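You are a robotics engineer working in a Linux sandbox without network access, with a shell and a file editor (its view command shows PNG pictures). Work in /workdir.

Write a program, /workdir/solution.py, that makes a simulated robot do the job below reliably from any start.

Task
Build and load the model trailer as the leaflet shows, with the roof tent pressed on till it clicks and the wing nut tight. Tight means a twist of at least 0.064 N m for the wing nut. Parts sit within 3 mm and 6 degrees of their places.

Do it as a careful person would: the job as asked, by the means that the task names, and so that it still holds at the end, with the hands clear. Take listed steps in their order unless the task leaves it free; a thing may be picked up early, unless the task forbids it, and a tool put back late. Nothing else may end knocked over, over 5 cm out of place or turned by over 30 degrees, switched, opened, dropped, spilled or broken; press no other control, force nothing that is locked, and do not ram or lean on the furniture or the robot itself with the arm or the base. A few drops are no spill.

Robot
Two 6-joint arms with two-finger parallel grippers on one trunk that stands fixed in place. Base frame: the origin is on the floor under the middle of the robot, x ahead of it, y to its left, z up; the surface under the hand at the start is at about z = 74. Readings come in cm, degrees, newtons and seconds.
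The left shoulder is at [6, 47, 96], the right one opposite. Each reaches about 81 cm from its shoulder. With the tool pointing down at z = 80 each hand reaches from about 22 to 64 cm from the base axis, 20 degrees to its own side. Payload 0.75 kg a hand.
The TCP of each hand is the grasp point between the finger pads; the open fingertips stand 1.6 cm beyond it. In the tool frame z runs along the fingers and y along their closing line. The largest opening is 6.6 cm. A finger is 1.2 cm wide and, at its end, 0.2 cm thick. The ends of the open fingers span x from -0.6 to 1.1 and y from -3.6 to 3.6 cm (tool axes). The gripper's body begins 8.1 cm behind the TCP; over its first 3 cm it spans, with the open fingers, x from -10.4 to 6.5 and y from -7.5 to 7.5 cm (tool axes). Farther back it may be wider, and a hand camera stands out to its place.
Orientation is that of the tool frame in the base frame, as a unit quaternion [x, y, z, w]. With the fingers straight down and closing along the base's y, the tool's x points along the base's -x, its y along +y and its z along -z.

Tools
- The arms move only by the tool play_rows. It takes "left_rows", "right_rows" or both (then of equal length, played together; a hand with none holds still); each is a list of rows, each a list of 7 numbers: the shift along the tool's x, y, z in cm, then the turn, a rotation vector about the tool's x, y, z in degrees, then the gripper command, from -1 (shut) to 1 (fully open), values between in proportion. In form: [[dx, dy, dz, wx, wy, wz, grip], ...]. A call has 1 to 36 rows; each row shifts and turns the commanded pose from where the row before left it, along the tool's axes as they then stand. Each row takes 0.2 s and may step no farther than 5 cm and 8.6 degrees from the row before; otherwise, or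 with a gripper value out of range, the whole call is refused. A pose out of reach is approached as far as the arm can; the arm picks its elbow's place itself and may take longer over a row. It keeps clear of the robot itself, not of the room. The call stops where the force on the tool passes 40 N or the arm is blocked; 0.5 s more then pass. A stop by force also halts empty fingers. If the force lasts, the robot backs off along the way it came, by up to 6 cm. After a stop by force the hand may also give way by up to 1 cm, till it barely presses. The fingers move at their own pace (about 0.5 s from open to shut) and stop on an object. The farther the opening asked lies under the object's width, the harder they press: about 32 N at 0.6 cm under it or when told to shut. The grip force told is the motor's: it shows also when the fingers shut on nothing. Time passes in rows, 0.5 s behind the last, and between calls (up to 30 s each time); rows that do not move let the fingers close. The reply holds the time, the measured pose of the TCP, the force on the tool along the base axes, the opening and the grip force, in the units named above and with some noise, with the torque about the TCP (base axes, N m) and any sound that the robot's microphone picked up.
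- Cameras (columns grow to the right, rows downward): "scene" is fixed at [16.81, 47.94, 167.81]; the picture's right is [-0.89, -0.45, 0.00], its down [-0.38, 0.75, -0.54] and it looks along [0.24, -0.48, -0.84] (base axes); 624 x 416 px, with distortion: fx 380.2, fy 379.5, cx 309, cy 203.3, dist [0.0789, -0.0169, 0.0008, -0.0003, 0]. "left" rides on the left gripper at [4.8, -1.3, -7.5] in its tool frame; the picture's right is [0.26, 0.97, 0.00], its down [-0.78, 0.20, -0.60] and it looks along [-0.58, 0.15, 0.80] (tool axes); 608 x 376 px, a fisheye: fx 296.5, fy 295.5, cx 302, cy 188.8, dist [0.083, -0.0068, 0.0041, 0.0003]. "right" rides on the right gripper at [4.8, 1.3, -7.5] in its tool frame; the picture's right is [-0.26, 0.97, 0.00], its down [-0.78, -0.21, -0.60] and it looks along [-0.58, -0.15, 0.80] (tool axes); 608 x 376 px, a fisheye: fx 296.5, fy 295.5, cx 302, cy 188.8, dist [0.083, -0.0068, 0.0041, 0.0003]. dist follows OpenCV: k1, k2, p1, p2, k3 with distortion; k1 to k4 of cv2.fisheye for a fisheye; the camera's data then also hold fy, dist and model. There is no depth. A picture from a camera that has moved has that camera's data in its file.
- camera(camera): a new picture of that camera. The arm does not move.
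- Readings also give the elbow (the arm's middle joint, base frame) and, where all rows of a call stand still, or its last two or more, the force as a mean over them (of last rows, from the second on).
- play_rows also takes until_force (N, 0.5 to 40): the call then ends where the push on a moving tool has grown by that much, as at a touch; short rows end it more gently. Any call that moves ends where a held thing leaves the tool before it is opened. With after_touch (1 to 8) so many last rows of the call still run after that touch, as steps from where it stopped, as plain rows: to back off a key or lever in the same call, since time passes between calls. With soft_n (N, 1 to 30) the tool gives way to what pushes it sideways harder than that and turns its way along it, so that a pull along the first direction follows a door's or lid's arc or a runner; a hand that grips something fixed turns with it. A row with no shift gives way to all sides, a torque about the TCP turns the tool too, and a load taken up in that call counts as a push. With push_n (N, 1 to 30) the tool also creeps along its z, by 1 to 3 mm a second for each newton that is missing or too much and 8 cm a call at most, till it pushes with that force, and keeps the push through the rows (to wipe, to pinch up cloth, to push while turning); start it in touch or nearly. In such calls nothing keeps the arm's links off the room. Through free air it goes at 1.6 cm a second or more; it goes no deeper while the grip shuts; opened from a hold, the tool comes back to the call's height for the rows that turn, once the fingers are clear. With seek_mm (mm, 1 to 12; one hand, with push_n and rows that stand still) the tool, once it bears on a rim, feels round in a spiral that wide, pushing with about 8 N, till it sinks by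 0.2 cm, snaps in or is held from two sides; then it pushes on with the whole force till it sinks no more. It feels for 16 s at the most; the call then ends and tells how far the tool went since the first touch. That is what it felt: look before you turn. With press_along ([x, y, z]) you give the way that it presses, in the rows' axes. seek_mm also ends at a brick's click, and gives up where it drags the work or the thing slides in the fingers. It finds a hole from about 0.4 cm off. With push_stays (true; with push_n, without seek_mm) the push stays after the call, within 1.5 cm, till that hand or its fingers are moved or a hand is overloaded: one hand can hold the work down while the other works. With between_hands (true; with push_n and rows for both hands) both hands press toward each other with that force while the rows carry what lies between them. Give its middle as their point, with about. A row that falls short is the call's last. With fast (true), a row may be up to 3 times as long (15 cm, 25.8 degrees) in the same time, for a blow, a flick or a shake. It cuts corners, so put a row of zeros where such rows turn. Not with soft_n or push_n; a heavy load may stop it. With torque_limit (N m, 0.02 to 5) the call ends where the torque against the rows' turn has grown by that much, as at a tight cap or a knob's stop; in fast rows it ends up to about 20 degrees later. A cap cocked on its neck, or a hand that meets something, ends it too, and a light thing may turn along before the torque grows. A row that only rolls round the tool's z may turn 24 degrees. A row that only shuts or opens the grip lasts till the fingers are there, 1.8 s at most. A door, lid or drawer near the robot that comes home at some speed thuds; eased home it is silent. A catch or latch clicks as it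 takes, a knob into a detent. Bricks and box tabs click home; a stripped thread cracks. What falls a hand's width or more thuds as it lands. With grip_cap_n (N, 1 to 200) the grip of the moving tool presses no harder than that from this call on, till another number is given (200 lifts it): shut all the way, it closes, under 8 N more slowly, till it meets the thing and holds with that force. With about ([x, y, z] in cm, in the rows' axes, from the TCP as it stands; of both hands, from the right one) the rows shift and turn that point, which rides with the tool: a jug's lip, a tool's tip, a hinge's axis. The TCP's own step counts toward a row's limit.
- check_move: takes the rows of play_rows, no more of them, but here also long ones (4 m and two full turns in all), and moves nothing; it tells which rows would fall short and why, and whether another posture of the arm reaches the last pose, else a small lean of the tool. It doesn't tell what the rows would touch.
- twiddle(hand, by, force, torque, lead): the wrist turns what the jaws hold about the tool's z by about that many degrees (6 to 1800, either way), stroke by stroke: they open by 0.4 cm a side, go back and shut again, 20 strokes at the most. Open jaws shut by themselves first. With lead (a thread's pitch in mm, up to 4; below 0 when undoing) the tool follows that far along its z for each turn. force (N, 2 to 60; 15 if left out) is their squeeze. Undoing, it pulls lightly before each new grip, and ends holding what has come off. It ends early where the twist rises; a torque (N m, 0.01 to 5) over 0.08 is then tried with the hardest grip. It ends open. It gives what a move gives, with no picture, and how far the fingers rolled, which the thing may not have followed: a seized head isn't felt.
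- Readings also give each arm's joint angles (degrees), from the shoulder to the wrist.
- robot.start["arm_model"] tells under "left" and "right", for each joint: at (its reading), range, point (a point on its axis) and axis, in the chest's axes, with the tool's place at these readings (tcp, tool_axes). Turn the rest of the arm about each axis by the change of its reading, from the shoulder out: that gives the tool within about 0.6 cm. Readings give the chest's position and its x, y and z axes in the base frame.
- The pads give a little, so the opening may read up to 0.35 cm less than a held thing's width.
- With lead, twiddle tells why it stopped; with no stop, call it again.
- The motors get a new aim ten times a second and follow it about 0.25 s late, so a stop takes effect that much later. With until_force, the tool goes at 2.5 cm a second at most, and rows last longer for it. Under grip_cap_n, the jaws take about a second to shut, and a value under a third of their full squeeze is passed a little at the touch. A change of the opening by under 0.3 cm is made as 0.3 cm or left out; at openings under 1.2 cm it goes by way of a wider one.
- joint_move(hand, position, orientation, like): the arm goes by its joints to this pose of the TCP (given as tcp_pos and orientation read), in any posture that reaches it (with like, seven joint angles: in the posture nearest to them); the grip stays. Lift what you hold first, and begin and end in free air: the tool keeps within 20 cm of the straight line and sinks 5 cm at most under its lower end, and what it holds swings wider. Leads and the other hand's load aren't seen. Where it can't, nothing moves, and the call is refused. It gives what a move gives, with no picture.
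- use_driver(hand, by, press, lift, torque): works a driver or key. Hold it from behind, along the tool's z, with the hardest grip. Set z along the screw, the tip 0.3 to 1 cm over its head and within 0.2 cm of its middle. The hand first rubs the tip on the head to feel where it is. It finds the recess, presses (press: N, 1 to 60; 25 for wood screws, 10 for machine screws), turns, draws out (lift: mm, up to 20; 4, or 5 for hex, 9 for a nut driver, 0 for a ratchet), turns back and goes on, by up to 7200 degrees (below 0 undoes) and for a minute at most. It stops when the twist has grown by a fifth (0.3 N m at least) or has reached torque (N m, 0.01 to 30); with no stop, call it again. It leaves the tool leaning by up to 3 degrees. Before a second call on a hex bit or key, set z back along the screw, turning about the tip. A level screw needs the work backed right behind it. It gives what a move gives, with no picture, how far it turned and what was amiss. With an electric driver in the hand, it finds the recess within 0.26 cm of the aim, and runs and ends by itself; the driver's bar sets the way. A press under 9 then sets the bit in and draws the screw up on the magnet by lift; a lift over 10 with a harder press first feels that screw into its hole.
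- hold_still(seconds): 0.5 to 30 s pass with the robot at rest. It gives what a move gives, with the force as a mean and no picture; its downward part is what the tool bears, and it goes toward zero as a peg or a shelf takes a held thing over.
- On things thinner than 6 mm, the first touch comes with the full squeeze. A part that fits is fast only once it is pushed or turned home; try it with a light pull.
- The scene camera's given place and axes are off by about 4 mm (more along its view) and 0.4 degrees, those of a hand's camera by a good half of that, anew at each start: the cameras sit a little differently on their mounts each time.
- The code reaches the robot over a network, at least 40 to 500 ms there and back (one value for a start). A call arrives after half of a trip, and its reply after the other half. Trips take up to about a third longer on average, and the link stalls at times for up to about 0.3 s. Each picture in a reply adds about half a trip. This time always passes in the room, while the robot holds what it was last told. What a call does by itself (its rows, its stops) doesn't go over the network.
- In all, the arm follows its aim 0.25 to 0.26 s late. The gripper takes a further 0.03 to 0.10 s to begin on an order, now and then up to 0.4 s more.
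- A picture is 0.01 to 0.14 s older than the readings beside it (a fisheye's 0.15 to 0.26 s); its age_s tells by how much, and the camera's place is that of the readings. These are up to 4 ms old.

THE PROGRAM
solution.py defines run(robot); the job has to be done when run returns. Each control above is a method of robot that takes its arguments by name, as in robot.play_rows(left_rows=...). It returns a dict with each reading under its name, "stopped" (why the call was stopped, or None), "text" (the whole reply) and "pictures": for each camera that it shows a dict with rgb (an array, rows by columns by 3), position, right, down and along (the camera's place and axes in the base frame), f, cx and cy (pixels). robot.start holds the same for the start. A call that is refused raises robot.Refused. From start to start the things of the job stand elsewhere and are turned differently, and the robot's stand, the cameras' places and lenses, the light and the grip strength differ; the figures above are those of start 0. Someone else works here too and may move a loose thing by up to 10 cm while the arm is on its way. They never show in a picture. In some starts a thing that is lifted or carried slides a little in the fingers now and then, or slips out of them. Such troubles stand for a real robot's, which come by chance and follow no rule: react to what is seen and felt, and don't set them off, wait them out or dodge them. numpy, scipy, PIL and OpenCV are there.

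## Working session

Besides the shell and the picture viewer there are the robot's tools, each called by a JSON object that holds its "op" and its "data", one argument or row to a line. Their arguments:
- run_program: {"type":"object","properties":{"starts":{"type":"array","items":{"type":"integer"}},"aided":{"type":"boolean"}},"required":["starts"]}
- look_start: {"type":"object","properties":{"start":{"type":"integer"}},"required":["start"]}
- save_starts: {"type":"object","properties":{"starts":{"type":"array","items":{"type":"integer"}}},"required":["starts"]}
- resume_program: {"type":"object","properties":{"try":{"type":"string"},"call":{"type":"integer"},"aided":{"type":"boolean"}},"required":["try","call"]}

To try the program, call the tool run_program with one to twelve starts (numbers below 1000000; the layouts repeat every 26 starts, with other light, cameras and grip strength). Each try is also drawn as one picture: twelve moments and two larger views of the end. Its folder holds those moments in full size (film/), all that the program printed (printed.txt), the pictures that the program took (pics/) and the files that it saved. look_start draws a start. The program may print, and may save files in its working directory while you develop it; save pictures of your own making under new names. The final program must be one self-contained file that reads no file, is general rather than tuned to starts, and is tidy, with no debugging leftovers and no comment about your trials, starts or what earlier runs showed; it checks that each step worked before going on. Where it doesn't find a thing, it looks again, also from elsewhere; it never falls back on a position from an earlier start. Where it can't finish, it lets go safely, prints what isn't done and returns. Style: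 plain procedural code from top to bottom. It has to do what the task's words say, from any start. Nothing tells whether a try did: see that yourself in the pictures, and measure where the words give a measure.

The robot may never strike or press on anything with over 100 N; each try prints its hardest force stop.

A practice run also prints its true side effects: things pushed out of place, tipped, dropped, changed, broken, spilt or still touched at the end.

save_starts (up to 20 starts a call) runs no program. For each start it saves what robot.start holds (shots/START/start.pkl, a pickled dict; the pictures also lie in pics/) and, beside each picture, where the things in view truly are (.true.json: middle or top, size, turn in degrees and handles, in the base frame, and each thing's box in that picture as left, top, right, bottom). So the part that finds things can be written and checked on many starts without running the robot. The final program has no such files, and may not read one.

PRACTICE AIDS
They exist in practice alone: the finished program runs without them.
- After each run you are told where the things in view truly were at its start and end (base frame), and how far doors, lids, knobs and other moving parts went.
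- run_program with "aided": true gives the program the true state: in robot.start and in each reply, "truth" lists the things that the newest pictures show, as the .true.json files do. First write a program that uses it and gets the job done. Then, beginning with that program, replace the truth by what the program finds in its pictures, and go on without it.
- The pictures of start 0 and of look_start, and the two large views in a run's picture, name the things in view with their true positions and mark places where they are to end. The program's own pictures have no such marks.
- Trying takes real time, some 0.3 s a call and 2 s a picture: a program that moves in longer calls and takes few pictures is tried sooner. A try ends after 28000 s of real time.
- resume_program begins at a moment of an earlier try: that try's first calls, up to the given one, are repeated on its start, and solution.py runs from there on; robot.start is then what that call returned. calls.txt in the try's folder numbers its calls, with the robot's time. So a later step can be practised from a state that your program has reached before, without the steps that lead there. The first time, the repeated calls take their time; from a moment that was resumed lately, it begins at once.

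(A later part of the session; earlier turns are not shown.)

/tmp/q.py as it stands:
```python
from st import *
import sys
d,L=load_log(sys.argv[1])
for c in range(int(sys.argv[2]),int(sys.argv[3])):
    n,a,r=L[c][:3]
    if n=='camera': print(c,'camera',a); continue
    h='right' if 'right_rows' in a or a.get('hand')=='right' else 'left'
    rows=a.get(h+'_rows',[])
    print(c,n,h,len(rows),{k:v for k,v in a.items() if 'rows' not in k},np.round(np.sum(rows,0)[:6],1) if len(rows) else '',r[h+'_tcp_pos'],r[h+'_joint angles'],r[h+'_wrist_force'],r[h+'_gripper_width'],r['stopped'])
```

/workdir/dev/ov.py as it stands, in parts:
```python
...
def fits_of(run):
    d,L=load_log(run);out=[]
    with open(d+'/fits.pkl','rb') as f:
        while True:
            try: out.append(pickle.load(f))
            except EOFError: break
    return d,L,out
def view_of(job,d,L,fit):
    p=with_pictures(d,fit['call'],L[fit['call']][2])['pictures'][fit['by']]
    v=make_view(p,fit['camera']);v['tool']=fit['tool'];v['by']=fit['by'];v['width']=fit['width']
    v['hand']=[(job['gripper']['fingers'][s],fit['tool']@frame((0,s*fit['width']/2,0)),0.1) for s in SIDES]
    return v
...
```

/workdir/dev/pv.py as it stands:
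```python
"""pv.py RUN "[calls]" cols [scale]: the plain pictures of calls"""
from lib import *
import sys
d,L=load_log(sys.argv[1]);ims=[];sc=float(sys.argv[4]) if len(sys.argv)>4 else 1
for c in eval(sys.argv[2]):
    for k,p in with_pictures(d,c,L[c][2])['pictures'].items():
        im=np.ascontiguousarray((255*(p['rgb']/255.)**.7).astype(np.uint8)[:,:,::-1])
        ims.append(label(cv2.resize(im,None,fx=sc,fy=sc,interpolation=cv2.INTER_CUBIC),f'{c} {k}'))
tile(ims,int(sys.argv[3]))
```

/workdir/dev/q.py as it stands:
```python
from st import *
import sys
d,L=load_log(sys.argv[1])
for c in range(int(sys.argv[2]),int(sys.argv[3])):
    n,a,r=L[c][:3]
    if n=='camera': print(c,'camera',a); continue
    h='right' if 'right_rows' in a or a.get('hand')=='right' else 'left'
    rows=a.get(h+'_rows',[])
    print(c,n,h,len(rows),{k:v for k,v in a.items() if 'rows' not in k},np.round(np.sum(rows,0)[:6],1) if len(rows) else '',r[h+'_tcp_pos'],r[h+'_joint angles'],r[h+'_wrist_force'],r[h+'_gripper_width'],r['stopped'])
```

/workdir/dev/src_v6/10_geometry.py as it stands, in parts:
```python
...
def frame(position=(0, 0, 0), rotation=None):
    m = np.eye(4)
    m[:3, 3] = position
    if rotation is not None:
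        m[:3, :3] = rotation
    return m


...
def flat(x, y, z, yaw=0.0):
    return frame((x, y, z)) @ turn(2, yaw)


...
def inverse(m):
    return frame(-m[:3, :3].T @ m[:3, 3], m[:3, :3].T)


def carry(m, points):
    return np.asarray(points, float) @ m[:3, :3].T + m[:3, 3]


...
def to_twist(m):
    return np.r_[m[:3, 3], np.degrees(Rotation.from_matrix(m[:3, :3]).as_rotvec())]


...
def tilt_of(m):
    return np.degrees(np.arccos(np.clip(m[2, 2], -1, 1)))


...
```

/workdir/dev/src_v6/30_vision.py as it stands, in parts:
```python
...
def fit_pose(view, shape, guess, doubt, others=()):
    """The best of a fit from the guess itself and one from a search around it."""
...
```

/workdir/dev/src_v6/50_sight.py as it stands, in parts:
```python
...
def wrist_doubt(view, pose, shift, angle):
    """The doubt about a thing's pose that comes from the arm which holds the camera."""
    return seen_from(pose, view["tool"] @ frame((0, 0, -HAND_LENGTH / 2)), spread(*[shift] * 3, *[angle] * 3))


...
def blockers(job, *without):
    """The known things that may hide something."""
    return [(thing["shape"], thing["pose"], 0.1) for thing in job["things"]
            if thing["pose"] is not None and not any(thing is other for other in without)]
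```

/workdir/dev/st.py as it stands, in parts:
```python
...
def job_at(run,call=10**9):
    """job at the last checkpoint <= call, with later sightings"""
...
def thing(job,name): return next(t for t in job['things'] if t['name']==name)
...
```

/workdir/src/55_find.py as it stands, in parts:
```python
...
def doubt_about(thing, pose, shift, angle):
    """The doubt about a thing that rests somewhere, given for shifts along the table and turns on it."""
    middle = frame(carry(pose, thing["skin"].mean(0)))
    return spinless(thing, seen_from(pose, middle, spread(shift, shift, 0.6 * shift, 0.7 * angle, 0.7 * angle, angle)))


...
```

```bash
cd /workdir/dev; awk '/CHECKPOINT 0 /,/CHECKPOINT 1 /' ../runs/029_start153/trace.txt | cut -c1-200 | tail -22; python3 q.py 029_start153 96 123 | cut -c1-230
```

```text
[36] CHECKPOINT 0 time 102.80 real 150.35
[36]   plan 2.34 [2, 0] 0
[38]    sight wheel 1 0.90 88.11 [ 0.1  -0.1   0.2   0.34 -0.36  0.  ]
[41]    sight wheel 1 0.87 89.99 [-0.   -0.03  0.01 -0.41  0.22 -0.  ]
[44]    in [-0.12 -0.    0.04  0.02  0.    0.05]
[45]    shut 5.38 5.66 29.60
[48]    load wheel 1 0.74 72.21 [-0.04 -0.02  0.07  0.81  0.2   0.07]
[50]    down [ 0.05 -0.11  0.09 -0.21 -0.05  0.08]
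[54] CHECKPOINT 1 time 170.20 real 191.16
96 camera {'camera': 'right'}
97 play_rows right 6 {} [ 0.1  0.3 -1.   0.6  1.1  1.5] [60.66, -46.03, 79.88] [4.9, 46.3, 0.0, 69.5, -12.6, 59.8, -106.7] [12.0, 1.0, -3.3] 5.38 None
98 play_rows right 4 {} [-0.6  0.4  1.8 -1.3 -0.5 -0.3] [60.7, -46.02, 79.67] [5.1, 46.4, 0.0, 69.8, -13.0, 59.2, -106.1] [-0.6, 0.0, 2.2] 5.38 None
99 play_rows right 3 {} [-0.1  0.1  0.2 -0.2 -0.1 -0. ] [60.65, -45.97, 79.36] [5.1, 46.8, 0.0, 69.5, -13.0, 59.4, -106.1] [-8.5, -1.2, 2.8] 5.38 None
100 play_rows right 3 {} [-0.1 -0.1  0.3  0.2  0.  -0.1] [60.89, -45.95, 79.35] [5.1, 46.9, 0.0, 69.5, -13.0, 58.8, -106.2] [-0.1, 0.1, 6.0] 5.38 None
101 play_rows right 4 {} [ 0.6 -0.2 -0.1  0.1  0.2  0.2] [61.12, -45.98, 79.35] [5.1, 47.3, 0.0, 68.7, -13.2, 58.9, -106.2] [-5.7, -0.3, 3.8] 5.38 None
102 play_rows right 6 {} [-0.5 -0.1 -1.2  1.2  0.3  0.3] [60.72, -45.9, 79.36] [5.2, 46.5, 0.0, 70.1, -13.1, 58.4, -105.8] [11.2, -0.1, -0.6] 5.38 None
103 play_rows right 4 {} [-0.1 -0.2  1.1 -1.1 -0.4  0.2] [60.99, -45.84, 79.34] [5.2, 47.3, 0.0, 68.5, -12.9, 59.5, -105.8] [-10.0, -1.2, 4.0] 5.38 None
104 play_rows right 6 {} [ 0.7  0.6 -1.   1.   0.6 -0.3] [60.81, -45.94, 79.37] [5.1, 46.6, 0.0, 69.9, -13.1, 58.4, -106.0] [10.4, 2.0, -0.8] 5.38 None
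105 play_rows right 4 {} [-0.1 -0.3  1.1 -1.1 -0.6  0.1] [61.16, -45.99, 79.37] [5.0, 47.4, 0.0, 68.4, -12.8, 59.3, -106.3] [-10.4, -0.6, 5.4] 5.38 None
106 play_rows right 6 {} [-0.3  0.3 -1.2  1.1  0.6 -0. ] [60.59, -46.05, 79.36] [5.1, 46.2, 0.0, 70.8, -13.2, 57.9, -105.6] [12.0, 0.5, -0.2] 5.38 None
107 play_rows right 5 {} [-0.5 -0.3  1.  -1.1 -0.6 -0.2] [60.8, -45.98, 79.37] [5.1, 46.8, 0.0, 69.6, -13.0, 58.8, -105.8] [-9.8, -1.3, 4.8] 5.38 None
108 play_rows right 5 {} [ 0.6  0.6  0.4 -0.2 -0.1 -0. ] [60.8, -46.02, 79.36] [5.1, 46.8, 0.0, 69.6, -13.0, 58.8, -106.2] [2.8, 0.7, 6.6] 5.38 None
109 play_rows right 5 {} [ 0.3 -0.5 -0.2  0.2  0.1  0.1] [61.11, -46.06, 79.36] [4.9, 47.4, 0.0, 68.3, -12.8, 59.5, -106.6] [-9.1, -0.6, 3.1] 5.38 None
110 play_rows right 6 {} [-0.8  0.  -1.3  1.1  0.6  0.1] [60.55, -45.9, 79.38] [5.2, 46.1, 0.0, 70.8, -13.1, 58.0, -105.6] [11.3, 0.4, -0.2] 5.38 None
111 play_rows right 5 {} [-0.  -0.4  1.1 -1.  -0.6 -0.3] [61.09, -45.79, 79.36] [5.2, 47.3, 0.0, 68.5, -12.8, 59.3, -106.3] [-9.9, -1.2, 4.6] 5.38 None
112 play_rows right 6 {} [ 0.8  0.9 -0.9  1.   0.6  0.5] [60.63, -46.01, 79.37] [5.0, 46.2, 0.0, 70.8, -13.0, 57.9, -106.2] [11.3, 0.9, 0.7] 5.38 None
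113 play_rows right 5 {} [-0.4 -0.8  1.  -1.  -0.6 -0.5] [61.31, -46.1, 79.36] [5.0, 47.8, 0.0, 67.7, -13.0, 59.8, -106.6] [-10.1, -1.1, 4.0] 5.38 None
114 play_rows right 7 {} [-0.1  0.7 -1.2  1.   0.6  0.3] [60.54, -46.09, 79.37] [5.0, 46.0, 0.0, 71.1, -13.1, 57.7, -106.0] [10.0, -0.4, -1.9] 5.38 None
115 play_rows right 5 {} [-0.5 -0.5  1.  -1.1 -0.3 -0.3] [60.83, -45.98, 79.35] [5.2, 46.7, 0.0, 69.7, -13.3, 58.6, -105.6] [-10.3, -1.1, 5.0] 5.38 None
116 play_rows right 5 {} [ 0.7  1.   0.5 -0.9 -0.6  0.1] [60.69, -46.07, 79.35] [5.0, 46.9, 0.0, 69.5, -13.0, 59.3, -106.6] [0.5, 0.4, 5.2] 5.38 None
117 camera {'camera': 'right'}
118 play_rows right 2 {} [0. 0. 0. 0. 0. 0.] [60.57, -46.39, 79.06] [4.7, 47.2, 0.0, 69.5, -13.0, 59.5, -106.6] [-1.3, -0.6, 1.7] 6.58 None
119 play_rows right 6 {} [ 0.3 -0.6 -4.   1.5  0.6 -0.1] [60.29, -45.98, 81.27] [5.1, 44.7, 0.0, 69.5, -12.5, 62.1, -107.0] [9.7, 0.0, -2.9] 6.58 None
120 play_rows right 5 {} [-0.1 -0.4 -4.9  0.6  0.2  0.1] [59.94, -44.73, 85.82] [6.6, 40.3, 0.0, 68.4, -12.3, 67.4, -106.7] [-0.4, 0.2, -3.9] 6.58 None
121 play_rows right 2 {} [0. 0. 0. 0. 0. 0.] [59.97, -44.71, 85.94] [6.6, 40.3, 0.0, 68.3, -12.2, 67.5, -106.7] [0.3, -0.8, -2.7] 6.58 None
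122 camera {'camera': 'right'}
```

```bash
cd /workdir/dev; python3 ov.py 029_start153 "[96,117,122]" 2 "(100,0,608,376)" 2
```

```text
(no output)
```

View /workdir/v/a.png

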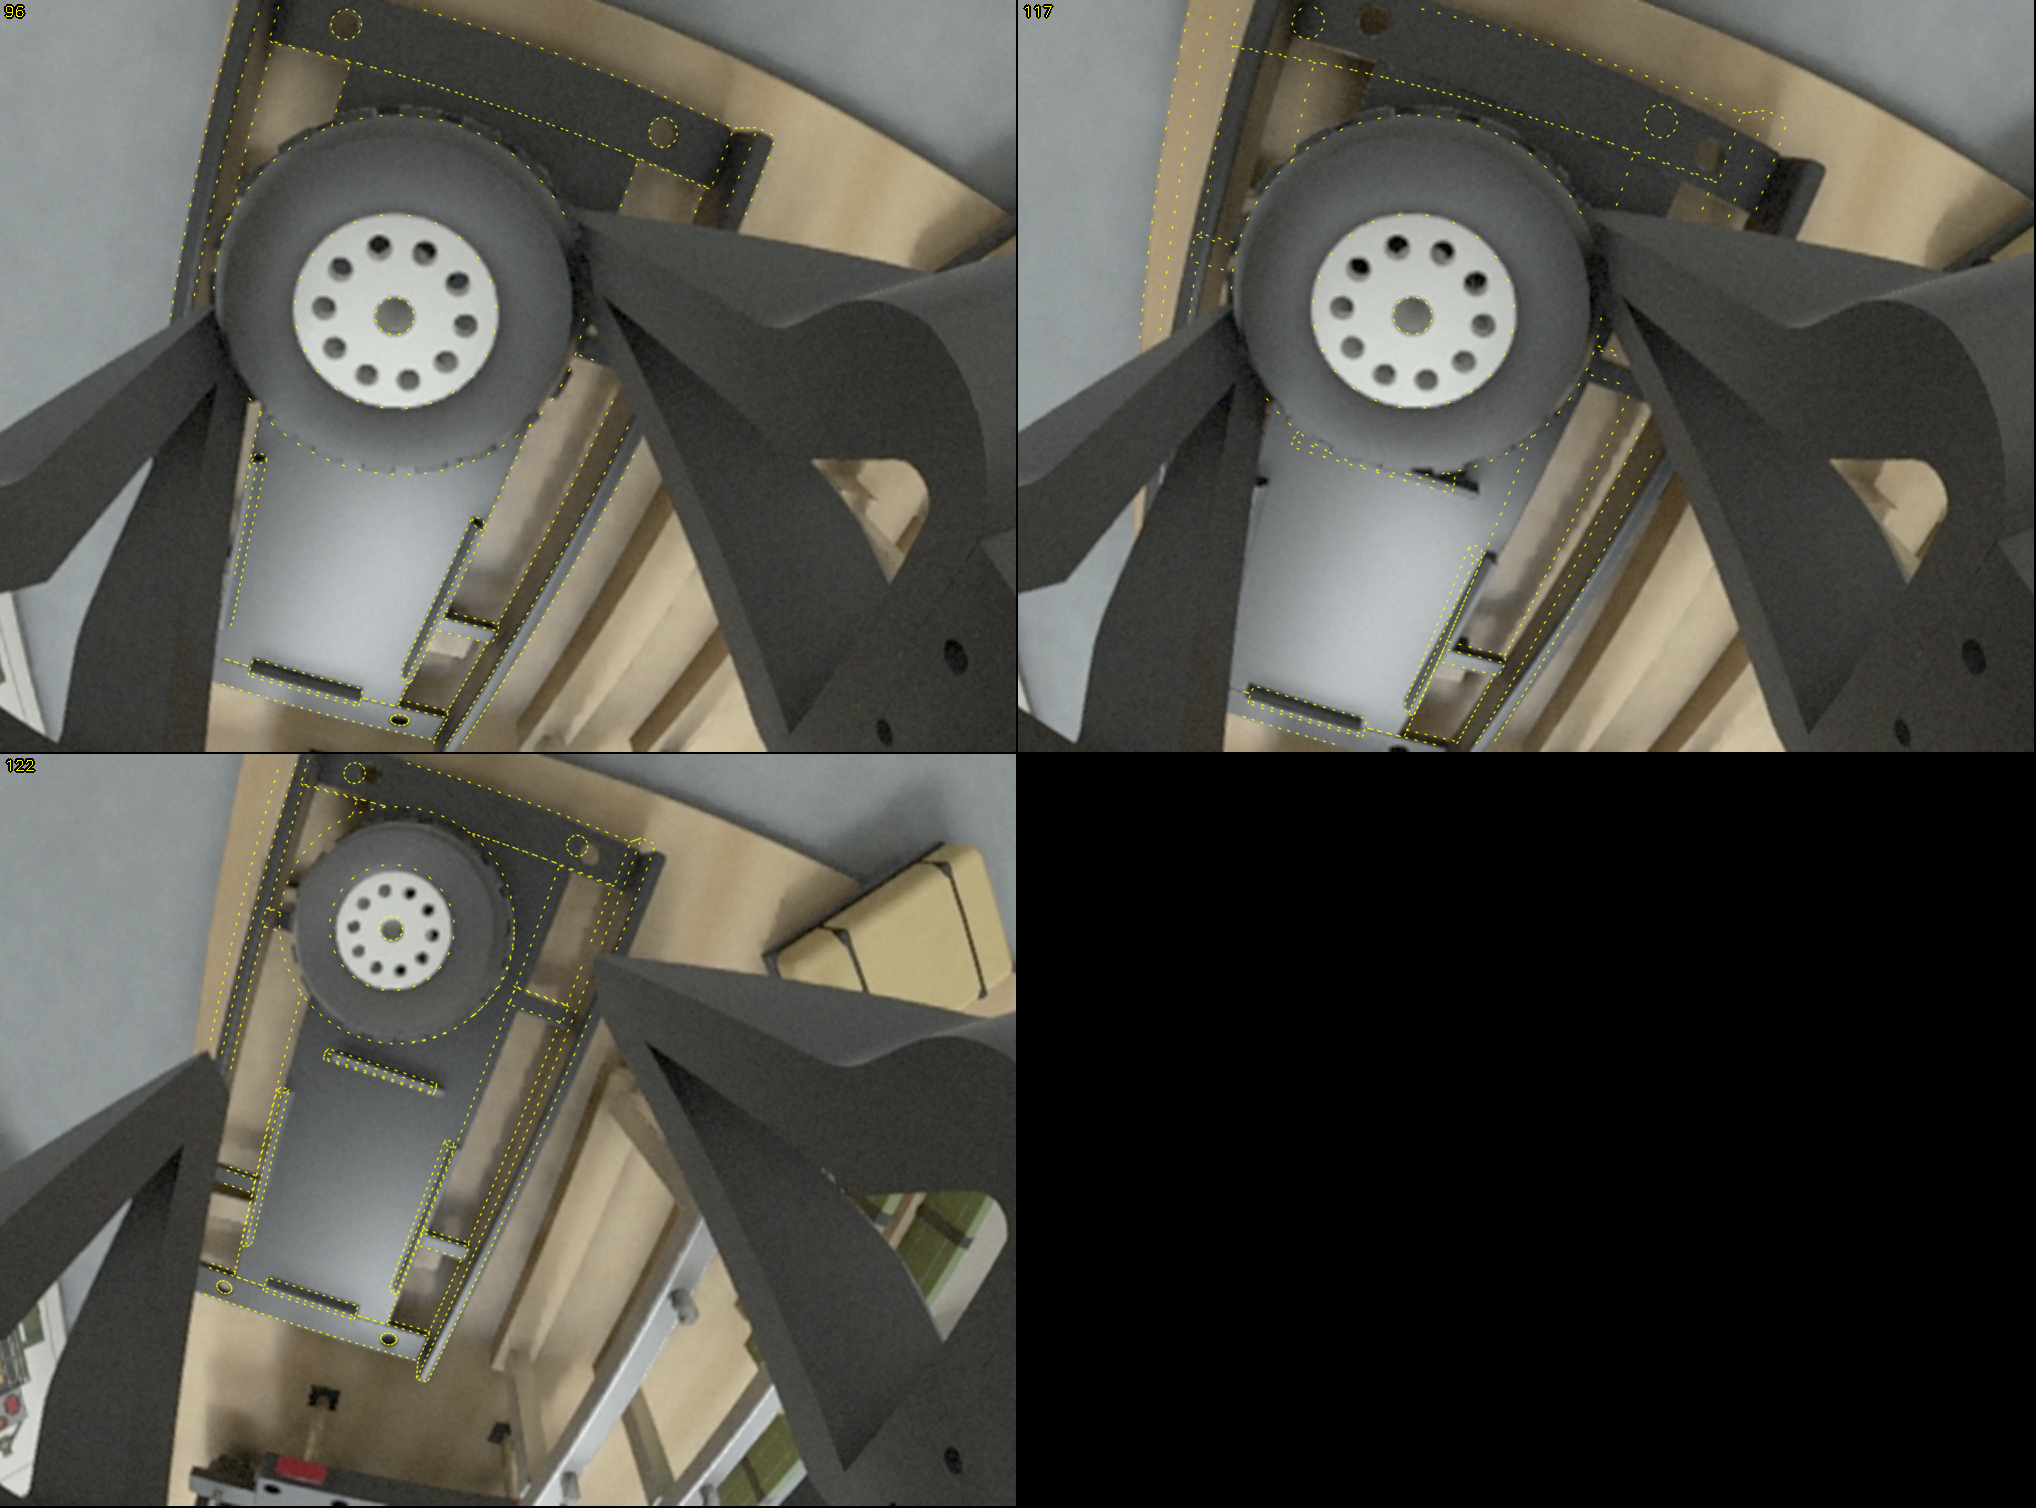

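```bash
cd /workdir/dev; grep -h RESULT ../runs/027_start*/trace.txt | cut -c1-200 | head -50; ls ../runs | grep -E "^02[789]"; grep -E "^\[(122|225|463)\]" ../runs/029_start153/trace.txt | cut -c1-200;  grep -E "^\[(238)\]" ../runs/029_start154/trace.txt | cut -c1-200; python3 pv.py 029_start153 "[122,225,263,303,411,463]" 3 1.3
```

```text
[94] RESULT [-0.02  0.3 ] [2.7, 0.5, 2.0] before [-0.04 -0.03  1.34] 0.93 after 0.68 [0.05 0.   0.13] 2.01
[303] RESULT [0.14 0.05] [3.4, 0.0, 1.9] before [ 0.33 -0.22  1.61] 0.82 after 0.72 [ 0.23 -0.23  0.97] 1.51
[333] RESULT [-0.14 -0.04] [1.8, 0.1, 1.9] before [-0.07  0.    1.33] 0.12 after 0.80 [0.11 0.14 0.91] 6.75
[370] RESULT [ 0.07 -0.29] [-6.9, -1.1, 2.6] before [-0.1  -0.04  1.67] 0.98 after 0.80 [-0.03  0.05  0.04] 0.75
[410] RESULT [-0.21  0.22] [-1.5, -1.2, 3.0] before [-0.02  0.06  1.33] 0.34 after 0.86 [-0.03  0.08  0.12] 1.29
[444] RESULT [-0.14  0.27] [0.5, -0.3, 2.5] before [-0.01  0.14  1.35] 0.79 after 0.88 [-0.06  0.11  0.1 ] 0.77
[129] RESULT [-0.29 -0.08] [-6.6, -1.2, 0.6] before [-0.46 -0.18  1.16] 0.84 after 0.80 [-0.13  0.01 -0.09] 0.79
[199] RESULT [0.23 0.19] [-9.0, -0.7, 0.7] before [-0.04  0.32  1.34] 0.66 after 0.73 [0.05 0.23 0.01] 2.22
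[297] RESULT [-0.11  0.1 ] [1.6, 0.2, 2.8] before [0.05 0.03 1.32] 0.51 after 0.74 [0.04 0.02 0.03] 1.83
[377] RESULT [ 0.29 -0.09] [0.0, 1.0, 2.5] before [ 0.44 -0.25  1.36] 2.44 after 0.70 [-0.26 -0.34  0.92] 8.28
[436] RESULT [-0.26 -0.15] [-0.9, 0.7, 3.1] before [-0.09 -0.27  1.35] 0.39 after 0.77 [ 0.39 -0.03  0.96] 5.79
[484] RESULT [ 0.13 -0.07] [-4.6, -0.1, 9.7] before [0.02 0.07 2.02] 0.84 after 0.87 [0.   0.06 1.92] 2.63
[108] RESULT [-0.08 -0.13] [-0.5, -0.2, 1.3] before [0.02 0.11 1.34] 0.19 after 0.71 [ 0.03 -0.02 -0.04] 1.17
[135] RESULT [0.08 0.29] [2.3, -0.5, 15.2] before [-0.02  0.14  2.01] 0.65 after 0.88 [0.03 0.15 1.94] 0.83
[165] RESULT [ 0.25 -0.17] [-2.4, 0.1, 12.9] before [0.01 0.04 2.  ] 0.74 after 0.85 [0.03 0.06 1.92] 1.53
[221] RESULT [0.13 0.07] [-9.3, -2.6, 7.9] before [-0.03  0.09  1.99] 0.82 after 0.84 [0.02 0.12 1.91] 1.21
[253] RESULT [ 0.11 -0.11] [2.2, 1.3, 2.7] before [-0.06  0.04  1.46] 0.36 after 0.87 [-0.08  0.01  0.02] 2.13
[293] RESULT [ 0.24 -0.18] [1.6, 1.0, 11.6] before [0.11 0.06 1.88] 0.73 after 0.80 [ 0.01 -0.03  1.94] 2.77
[136] RESULT [ 0.07 -0.13] [-1.5, 0.0, 2.0] before [-0.08  0.12  1.41] 0.05 after 0.74 [ 0.01 -0.03  0.11] 1.76
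[188] RESULT [-0.1   0.11] [-5.2, -1.3, 10.3] before [-0.02  0.17  2.04] 1.39 after 0.86 [-0.03  0.14  2.03] 0.51
[216] RESULT [0.   0.15] [-1.3, -0.7, 2.8] before [0.09 0.06 1.42] 1.77 after 0.78 [-0.07  0.06  0.04] 0.71
[257] RESULT [-0.05 -0.3 ] [-1.5, 0.1, 2.0] before [-0.2  -0.15  1.21] 0.46 after 0.76 [-0.1  -0.33  1.13] 2.25
[391] RESULT [ 0.2  -0.22] [0.3, 0.7, 2.2] before [0.43 0.18 1.55] 0.72 after 0.76 [0.24 0.27 0.9 ] 10.26
[418] RESULT [-0.09  0.12] [3.1, 0.1, 2.4] before [-0.01 -0.01  1.31] 0.46 after 0.75 [-0.15 -0.17  1.04] 6.33
[85] RESULT [0.3  0.01] [-7.2, -1.8, 17.0] before [0.14 0.06 2.79] 1.87 after 0 [0. 0. 0.] 0.00
[130] RESULT [0.12 0.09] [-0.5, -0.6, 2.7] before [0.02 0.13 1.5 ] 0.45 after 0.79 [0.87 0.13 0.03] 0.94
[166] RESULT [-0.01  0.15] [0.8, -0.5, 7.9] before [0.09 0.28 1.57] 0.64 after 0.64 [-0.26  0.13  1.05] 4.96
[197] RESULT [ 0.01 -0.15] [0.5, 0.4, 1.8] before [ 0.17 -0.13  1.45] 4.26 after 0.89 [-0.03  0.07 -0.01] 0.44
[240] RESULT [-0.03 -0.3 ] [-4.8, -0.3, 16.1] before [ 0.72 -0.06  2.75] 1.97 after 0 [0. 0. 0.] 0.00
[102] RESULT [ 0.1  -0.11] [0.5, 1.0, 1.2] before [0.04 0.09 1.43] 1.21 after 0.73 [ 0.03  0.04 -0.06] 1.75
[128] RESULT [-0.12  0.09] [-6.3, -0.9, 2.7] before [-0.08  0.1   1.24] 0.42 after 0.91 [-0.06  0.08  0.01] 0.53
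[196] RESULT [-0.07  0.13] [-2.4, -0.5, 2.3] before [-0.06  0.12  1.36] 0.72 after 0.87 [-0.05  0.1   0.  ] 0.54
[239] RESULT [ 0.12 -0.09] [-7.0, -0.8, 1.7] before [0.01 0.09 1.31] 0.81 after 0.88 [-0.04  0.05  0.01] 0.70
[270] RESULT [-0.03 -0.15] [1.1, 1.1, 1.2] before [-0.04  0.05  1.44] 0.56 after 0.90 [-0.03  0.03  0.03] 0.15
[297] RESULT [ 0.1  -0.12] [0.0, -0.5, 1.9] before [-0.02  0.05  1.24] 0.30 after 0.89 [-0.03  0.03  0.02] 0.83
027_start152
027_start153
027_start154
027_start155
027_start156
027_start157
028_start153
028_start154
028_start155
028_start157
029_start153
029_start154
029_start155
029_start157
[122]    stock 0.42 529.53 [ 0.14  0.17  0.03 -0.29 -0.07  1.42]
[122]    sight rack 1 0.48 398.84 [-0.54 -0.01 -0.05 -0.19  1.15 -2.29]
[122]    sight wheel 1 0.75 69.08 [-0.16 -0.18  0.4   1.29  4.5  -0.02]
[122]    sight wheel 1 0.76 72.62 [-0.47 -0.19 -0.11  1.13 12.23  0.04]
[122]    sight wheel 1 0.42 40.49 [-0.21 -0.42 -0.13 -1.68  5.75 -0.19]
[122] RESULT [-0.29 -0.08] (np.False_, [0.5, 0.4, 5.2]) before [-0.1  -0.09  0.92] 0.58 after 0.76 [-0.47 -0.18  0.89] 12.28
[122] CHECKPOINT 2 time 300.80 real 332.61
[122]   plan 0.08 [0] 0
[225]    stock 0.43 562.77 [ 0.17  0.14 -0.01 -0.45 -0.03  1.27]
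[225]    sight rack 1 0.43 314.10 [ 0.28 -0.48 -0.08 -0.77  1.68 -2.33]
[225]    sight wheel 1 0.68 67.77 [ 0.47  0.07  0.3  -4.68  5.37  0.03]
[225]    sight wheel 1 0.71 71.76 [ 0.39 -0.16 -0.09 -7.46  6.48  0.02]
[225]    sight wheel 1 0.35 35.18 [ 0.16 -0.08 -0.05  0.14 -3.45  0.02]
[225] RESULT [0.23 0.19] (np.False_, [-8.3, 0.8, 5.1]) before [0.37 0.33 1.09] 1.18 after 0.71 [ 0.39 -0.16  0.91] 9.88
[225] CHECKPOINT 4 time 481.50 real 498.48
[225]   plan 0.04 [0] 0
[463]    sight rack 1 0.28 152.02 [ 0.1  -0.58 -0.06 -0.33 -0.56  1.46]
[463]    sight wheel 1 0.57 56.36 [ 0.75 -0.03  0.14 -1.48 -1.09  0.01]
[463]    sight wheel 1 0.84 82.34 [ 0.67 -0.12 -0.04 -5.86 -2.9  -0.01]
[463]    sight wheel 1 0.37 37.63 [ 0.21  0.09 -0.17 -3.58  4.8  -0.02]
[463] RESULT [ 0.13 -0.07] (np.False_, [-11.9, 1.3, 3.6]) before [ 0.63 -0.32  1.09] 1.05 after 0.84 [ 0.67 -0.12  0.96] 6.54
[463] CHECKPOINT 18 time 892.90 real 946.50
[238]    stock 0.55 548.22 [ 0.02  0.02 -0.   -0.24 -0.02 -0.03]
[238]    sight rack 1 0.38 152.84 [ 0.03  0.01  0.01 -0.16  0.31 -0.14]
[238]    sight wheel 1 0.31 24.14 [ 0.55 -0.01 -0.12  6.67 -2.   -0.16]
[238]    sight wheel 1 0.88 79.71 [-0.35  0.2  -0.02  0.53 -6.62  0.12]
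[238]    sight wheel 1 0.38 34.92 [-0.09  0.09  0.07  0.12  1.72  0.  ]
[238] RESULT [ 0.25 -0.17] (np.False_, [11.7, -0.9, -1.0]) before [ 0.3  -0.39  1.18] 1.14 after 0.88 [-0.34  0.19  0.98] 6.64
[238] CHECKPOINT 6 time 455.20 real 498.60
[238]   plan 0.02 [0] 0
```

View /workdir/v/a.png

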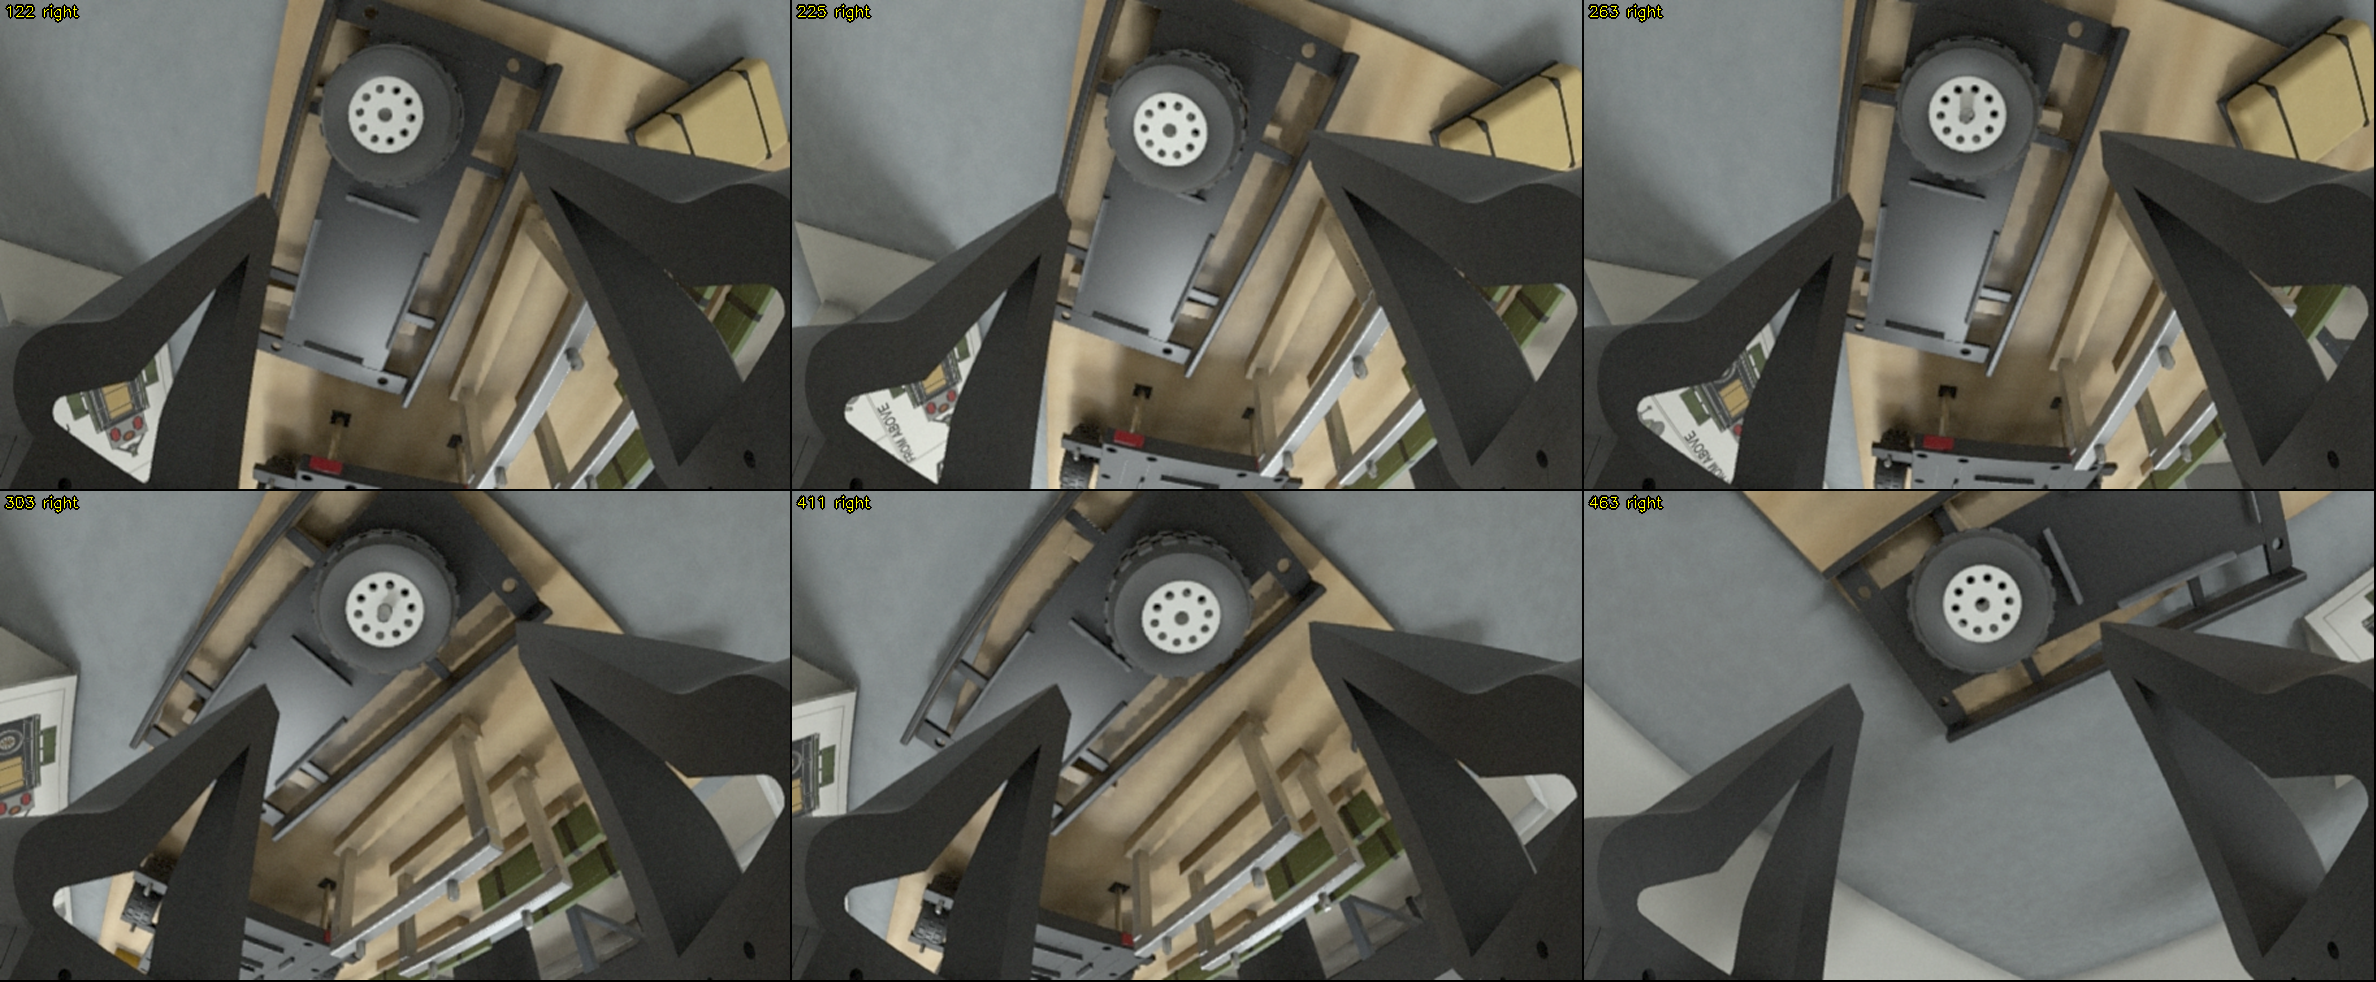

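```bash
cd /workdir/dev; cat st.py | head -40; cat > w2.py <<'EOF'
from ov import *
stud=frame((0,-5.22,0.42))
for run,calls in (("029_start153",[96,117,122,220,225,263,303,406,411,458,463]),("029_start154",[233,238])):
    d,L,F=fits_of(run);job=job_at(run,40)
    for c in calls:
        fs=[f for f in F if f['call']==c]
        if not fs: print(c,'none');continue
        v=view_of(job,d,L,fs[0])
        for t in job['things']: t['pose'],t['seat']=fs[-1]['things'][t['name']]
        rack,wheel=thing(job,'rack 1'),thing(job,'wheel 1')
        w=max([f for f in fs if 'wheel' in f['label']],key=lambda f:f['match'])
        wheel['pose']=w['pose']
        best=None;p0=rack['pose']
        for x,y,a in product((-1,-.5,0,.5,1),(-.8,-.4,0,.4,.8),(-5,0,5)):
            g=p0@flat(x,y,0,a)
            fit=fit_pose(v,rack['shape'],g,doubt_about(rack,g,0.3,3)+wrist_doubt(v,g,0.15,0.35),blockers(job,rack))
            if best is None or fit['match']>best['match']: best=fit
        local=inverse(best['pose']@stud)@w['pose']
        tip=carry(inverse(w['pose'])@best['pose'],(0,-5.22,3.45))
        print(run,c,'rack',round(best['match'],2),to_twist(inverse(p0)@best['pose']),'wheel',round(w['match'],2),local[:3,3],round(tilt_of(local),1),'tip in wheel',tip,flush=True)
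EOF
timeout 550 python3 w2.py
```

```text
from lib import *
def job_at(run,call=10**9):
    """job at the last checkpoint <= call, with later sightings"""
    d,L=load_log(run)
    n=max(k for k in (int(p.split('_')[-1][:-4]) for p in _g.glob(d+'/ck_*.pkl')) if k<=call)
    kept=pickle.load(open(f'{d}/ck_{n}.pkl','rb'))
    global measure_mount
    import lib
    old=lib.measure_mount;lib.measure_mount=lambda *a:None
    class R: start=L[0][2]
    job=lib.new_job(R);lib.measure_mount=old
    poses=kept.pop('poses');job.update(kept)
    for p in job['lenses'].values(): p['rgb']=np.zeros((376,608,3),np.uint8)
    for a in job['arms'].values(): a.setdefault('posts',[])
    for t in job['things']: t['pose'],t['seat']=poses[t['name']]
    if call>n and _o.path.exists(d+'/fits.pkl'):
        with open(d+'/fits.pkl','rb') as f:
            while True:
                try: fit=pickle.load(f)
                except EOFError: break
                if n<fit['call']<=call:
                    for t in job['things']: t['pose'],t['seat']=fit['things'][t['name']]
    return job
import glob as _g, os as _o
def thing(job,name): return next(t for t in job['things'] if t['name']==name)
def top(job,out='/workdir/v/a.png',extra=()):
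    h=height_map(job)[0];im=cv2.applyColorMap(np.clip((h-73.5)*22,0,255).astype(np.uint8),cv2.COLORMAP_TURBO)
    for pts,c in extra:
        for p in pts: cv2.circle(im,tuple(np.round((p[1::-1]-MAP_CORNER[::-1])/CELL).astype(int)),1,c,-1)
    im=im[50:750,150:1350][::-1,::-1].copy()
    if out: cv2.imwrite(out,im)
    return im
029_start153 96 rack 0.8 [-0.   -0.   -0.    0.04  0.09 -0.05] wheel 0.81 [0.75 0.15 1.97] 0.6 tip in wheel [-0.44 -0.61  1.07]
029_start153 117 rack 0.76 [-0.77  0.01 -0.01 -0.12 -0.17 -3.56] wheel 0.82 [0.97 0.05 0.92] 0.6 tip in wheel [-0.71 -0.65  2.11]
029_start153 122 rack 0.74 [-0.79 -0.02 -0.06  0.1  -0.48 -3.61] wheel 0.76 [ 0.67 -0.12  0.96] 12.8 tip in wheel [-1.1   0.2   1.87]
029_start153 220 rack 0.76 [ 0.11 -0.53  0.01  0.01 -0.08 -4.98] wheel 0.69 [0.77 0.68 1.08] 1.1 tip in wheel [-0.38 -0.95  1.95]
029_start153 225 rack 0.73 [ 0.18 -0.59 -0.09  0.02 -0.07 -4.95] wheel 0.71 [0.63 0.47 1.  ] 9.9 tip in wheel [-0.89 -0.67  1.87]
029_start153 263 rack 0.76 [ 0.    0.   -0.    0.    0.01 -0.  ] wheel 0.74 [-0.02 -0.02  0.1 ] 2.7 tip in wheel [ 0.05 -0.11  2.93]
029_start153 303 rack 0.8 [ 0.   -0.    0.    0.07  0.02 -0.02] wheel 0.76 [ 0.02 -0.06  0.09] 2.1 tip in wheel [-0.   -0.05  2.94]
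029_start153 406 rack 0.76 [ 1.22 -0.36  0.05  0.66  0.37 -0.31] wheel 0.76 [-0.97  0.34  0.82] 2.6 tip in wheel [ 1.05 -0.4   2.16]
029_start153 411 rack 0.79 [ 1.23 -0.42 -0.03  0.27 -0.18 -0.46] wheel 0.65 [-1.14  0.47  0.27] 0.4 tip in wheel [ 1.15 -0.5   2.76]
029_start153 458 rack 0.83 [ 1.51 -0.62  0.17  2.71  0.5  -0.05] wheel 0.71 [-0.83  0.54  1.13] 2.9 tip in wheel [ 0.69 -0.83  1.85]
029_start153 463 rack 0.82 [ 1.46 -0.59 -0.03  0.59  0.64  0.11] wheel 0.84 [-0.82  0.49  1.03] 7.4 tip in wheel [ 0.94 -0.71  1.88]
029_start154 233 rack 0.77 [ 0.83  0.43 -0.05 -0.42 -0.04 -5.95] wheel 0.8 [-0.73 -0.48  1.19] 1.2 tip in wheel [-0.87  0.28  1.82]
029_start154 238 rack 0.77 [ 0.83  0.51 -0.07  0.05  0.22 -6.  ] wheel 0.88 [-0.59 -0.41  1.05] 6.8 tip in wheel [0.87 0.36 1.89]
```

```bash
cd /workdir/runs; for d in 024_* 026_*; do awk '/CHECKPOINT 15 /,/CHECKPOINT 16 /' $d/trace.txt | grep -E "seated\?|  over 2.35" | cut -c1-100 | sed "s/^/$d /"; done | awk '{print}' | head -70
```

```text
024_start117 [914]   over 2.35 [ 0.07  0.1   2.51  0.23 -0.17  0.07]
024_start117 [939]   over 2.35 [-0.02 -0.05  2.38 -1.72  0.45  0.48]
024_start117 [953]   seated? 0.88 0.16 [ 0.07 -0.03  0.13 -0.77  0.15 -0.16]
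024_start118 [963]   over 2.35 [-0.07  0.07  2.44  1.55  0.31  0.26]
024_start118 [977]   over 2.35 [-0.04  0.09  2.23  1.15  1.17 -0.12]
024_start118 [990]   seated? 0.83 0.07 [-0.06  0.04 -0.02  0.27  0.35 -0.  ]
024_start119 [1223]   over 2.35 [-0.15  0.04  2.38  1.37  0.87 -0.2 ]
024_start119 [1240]   over 2.35 [ 0.29 -0.37  2.32  1.25  1.91 -0.36]
024_start120 [1459]   over 2.35 [-0.05 -0.06  2.36  0.15  0.94  0.07]
024_start120 [1497]   over 2.35 [ 0.11 -0.04  2.43 -0.02 -0.44  0.16]
024_start120 [1509]   over 2.35 [-0.01 -0.03  2.36 -0.24 -0.02  0.04]
024_start120 [1527]   seated? 0.83 0.08 [-0.01  0.07  0.05 -0.42  0.16  0.  ]
024_start121 [756]   over 2.35 [ 0.13  0.1   2.41  0.62 -0.57  0.03]
024_start121 [769]   over 2.35 [-0.02 -0.02  2.41 -1.21 -0.27  0.01]
024_start121 [784]   seated? 0.80 0.15 [-0.02  0.01  0.08 -0.09  1.45 -0.  ]
024_start122 [1048]   over 2.35 [-0.06 -0.    2.5   0.73  1.41  0.02]
024_start122 [1065]   over 2.35 [ 0.03  0.02  2.3  -0.76 -1.74 -0.05]
024_start122 [1080]   seated? 0.80 0.07 [-0.01  0.02  0.03 -0.62  0.39  0.  ]
024_start123 [920]   over 2.35 [ 0.04  0.02  2.64  0.06  0.   -0.27]
024_start123 [931]   over 2.35 [ 0.05  0.03  2.07  0.06 -0.07  0.54]
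024_start123 [945]   over 2.35 [ 0.03 -0.03  2.58  0.09 -0.72  0.15]
024_start123 [961]   over 2.35 [ 0.03 -0.03  2.47  0.06  0.05 -0.07]
024_start123 [971]   over 2.35 [ 0.04 -0.02  2.1   0.06  0.3  -0.25]
024_start123 [982]   over 2.35 [ 0.03 -0.06  2.54  0.17  0.19  0.09]
024_start123 [1000]   seated? 0.86 0.06 [ 0.01  0.04  0.03 -0.27 -0.24  0.5 ]
024_start125 [824]   over 2.35 [ 0.07 -0.02  2.78  0.07 -0.74  0.08]
024_start125 [849]   seated? 0.78 0.11 [0.08 0.08 0.01 0.06 0.23 0.  ]
024_start126 [889]   over 2.35 [ 0.02  0.    2.48  0.03 -0.48 -0.2 ]
024_start126 [907]   seated? 0.92 0.09 [-0.01  0.09  0.03  0.34 -0.28 -0.  ]
024_start127 [839]   over 2.35 [-0.03 -0.06  2.59  0.21  0.4   0.28]
024_start127 [853]   over 2.35 [ 0.04 -0.09  2.33  1.13 -1.08 -0.19]
024_start127 [867]   over 2.35 [ 0.03 -0.06  2.47  0.12 -0.32 -0.26]
024_start127 [881]   over 2.35 [ 0.16  0.09  2.49  1.15 -0.15  0.07]
024_start127 [916]   over 2.35 [ 0.02  0.    2.55 -0.03 -0.08  0.16]
024_start127 [931]   seated? 0.73 0.07 [-0.01  0.01  0.04 -0.65 -0.01  0.13]
026_start140 [828]   over 2.35 [ 0.02  0.11  2.51  0.21 -0.62 -0.08]
026_start140 [841]   seated? 0.88 0.21 [ 0.06  0.12  0.19  0.38 -0.15  0.09]
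026_start141 [906]   over 2.35 [-0.    0.02  2.49 -0.18 -0.19 -0.36]
026_start141 [919]   seated? 0.81 0.11 [ 0.13  0.06  0.05 -1.32 -0.08  0.01]
026_start142 [801]   over 2.35 [ 0.02 -0.03  2.59 -2.03  0.88  0.13]
026_start142 [819]   seated? 0.67 0.04 [ 0.06  0.1  -0.05 -0.38  0.37  0.  ]
026_start143 [828]   over 2.35 [ 0.14  0.12  2.52 -0.1   0.18  0.08]
026_start143 [843]   over 2.35 [ 0.09 -0.01  2.51 -2.73  3.2   0.03]
026_start143 [857]   seated? 0.73 0.09 [ 0.04  0.08  0.    1.83 -0.66  0.45]
026_start144 [799]   over 2.35 [ 0.01  0.09  2.72  0.09 -0.07  0.11]
026_start144 [812]   seated? 0.80 0.12 [ 0.01  0.08  0.1  -0.18  0.4  -0.  ]
026_start145 [903]   over 2.35 [-0.02 -0.01  2.58 -0.16 -0.06 -0.45]
026_start145 [915]   over 2.35 [ 0.02  0.05  2.41 -0.67 -0.67  0.37]
026_start145 [926]   over 2.35 [ 0.02  0.02  2.43 -0.37 -0.23  0.07]
026_start145 [937]   over 2.35 [0.02 0.02 2.14 0.03 0.51 0.01]
026_start145 [949]   over 2.35 [-0.02 -0.06  2.3  -0.76  0.63 -0.24]
026_start145 [962]   over 2.35 [-0.03 -0.    2.13  0.35 -0.66  0.17]
026_start145 [976]   over 2.35 [ 0.2  -0.1   2.67 -0.92 -0.1   0.37]
026_start145 [1000]   seated? 0.70 0.12 [0.02 0.05 0.09 0.35 0.48 0.3 ]
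026_start146 [1124]   over 2.35 [0.01 0.25 2.77 0.26 0.35 0.22]
026_start146 [1143]   over 2.35 [-0.03 -0.05  2.42 -0.02 -0.01  0.03]
026_start146 [1154]   over 2.35 [-0.05 -0.06  1.97 -0.54  0.85 -0.15]
026_start146 [1169]   over 2.35 [-0.03 -0.03  2.28  0.64 -0.09 -0.1 ]
026_start146 [1179]   over 2.35 [ 0.03 -0.06  2.32  0.21 -0.65 -0.16]
026_start146 [1196]   over 2.35 [ 0.04 -0.03  2.07  0.1  -0.26  0.46]
026_start146 [1210]   over 2.35 [ 0.04 -0.03  2.17  0.09 -0.62  0.12]
026_start146 [1244]   over 2.35 [ 0.04  0.22  3.06 -1.66  0.82 -0.41]
026_start146 [1262]   over 2.35 [-0.07  0.27  2.51  0.6   0.11  0.69]
026_start146 [1277]   seated? 0.66 0.40 [ 0.15  0.03  0.29 -1.91  1.35 -1.23]
026_start146 [1279]   seated? 0.66 0.31 [ 0.25  0.45  0.26  0.7  -0.78 -1.22]
026_start146 [1281]   seated? 0.65 0.52 [ 0.    0.15  0.42 -2.23 -0.69 -1.22]
026_start146 [1300]   over 2.35 [ 0.07 -0.01  2.6  -0.16 -1.47 -0.02]
026_start146 [1334]   over 2.35 [-0.06  0.12  2.37 -0.1   0.75 -0.03]
026_start146 [1345]   over 2.35 [-0.03 -0.05  2.41  0.31 -0.05  0.05]
026_start146 [1358]   seated? 0 1.08 [ 0.2   0.42  1.04  0.9   0.01 -0.05]
```

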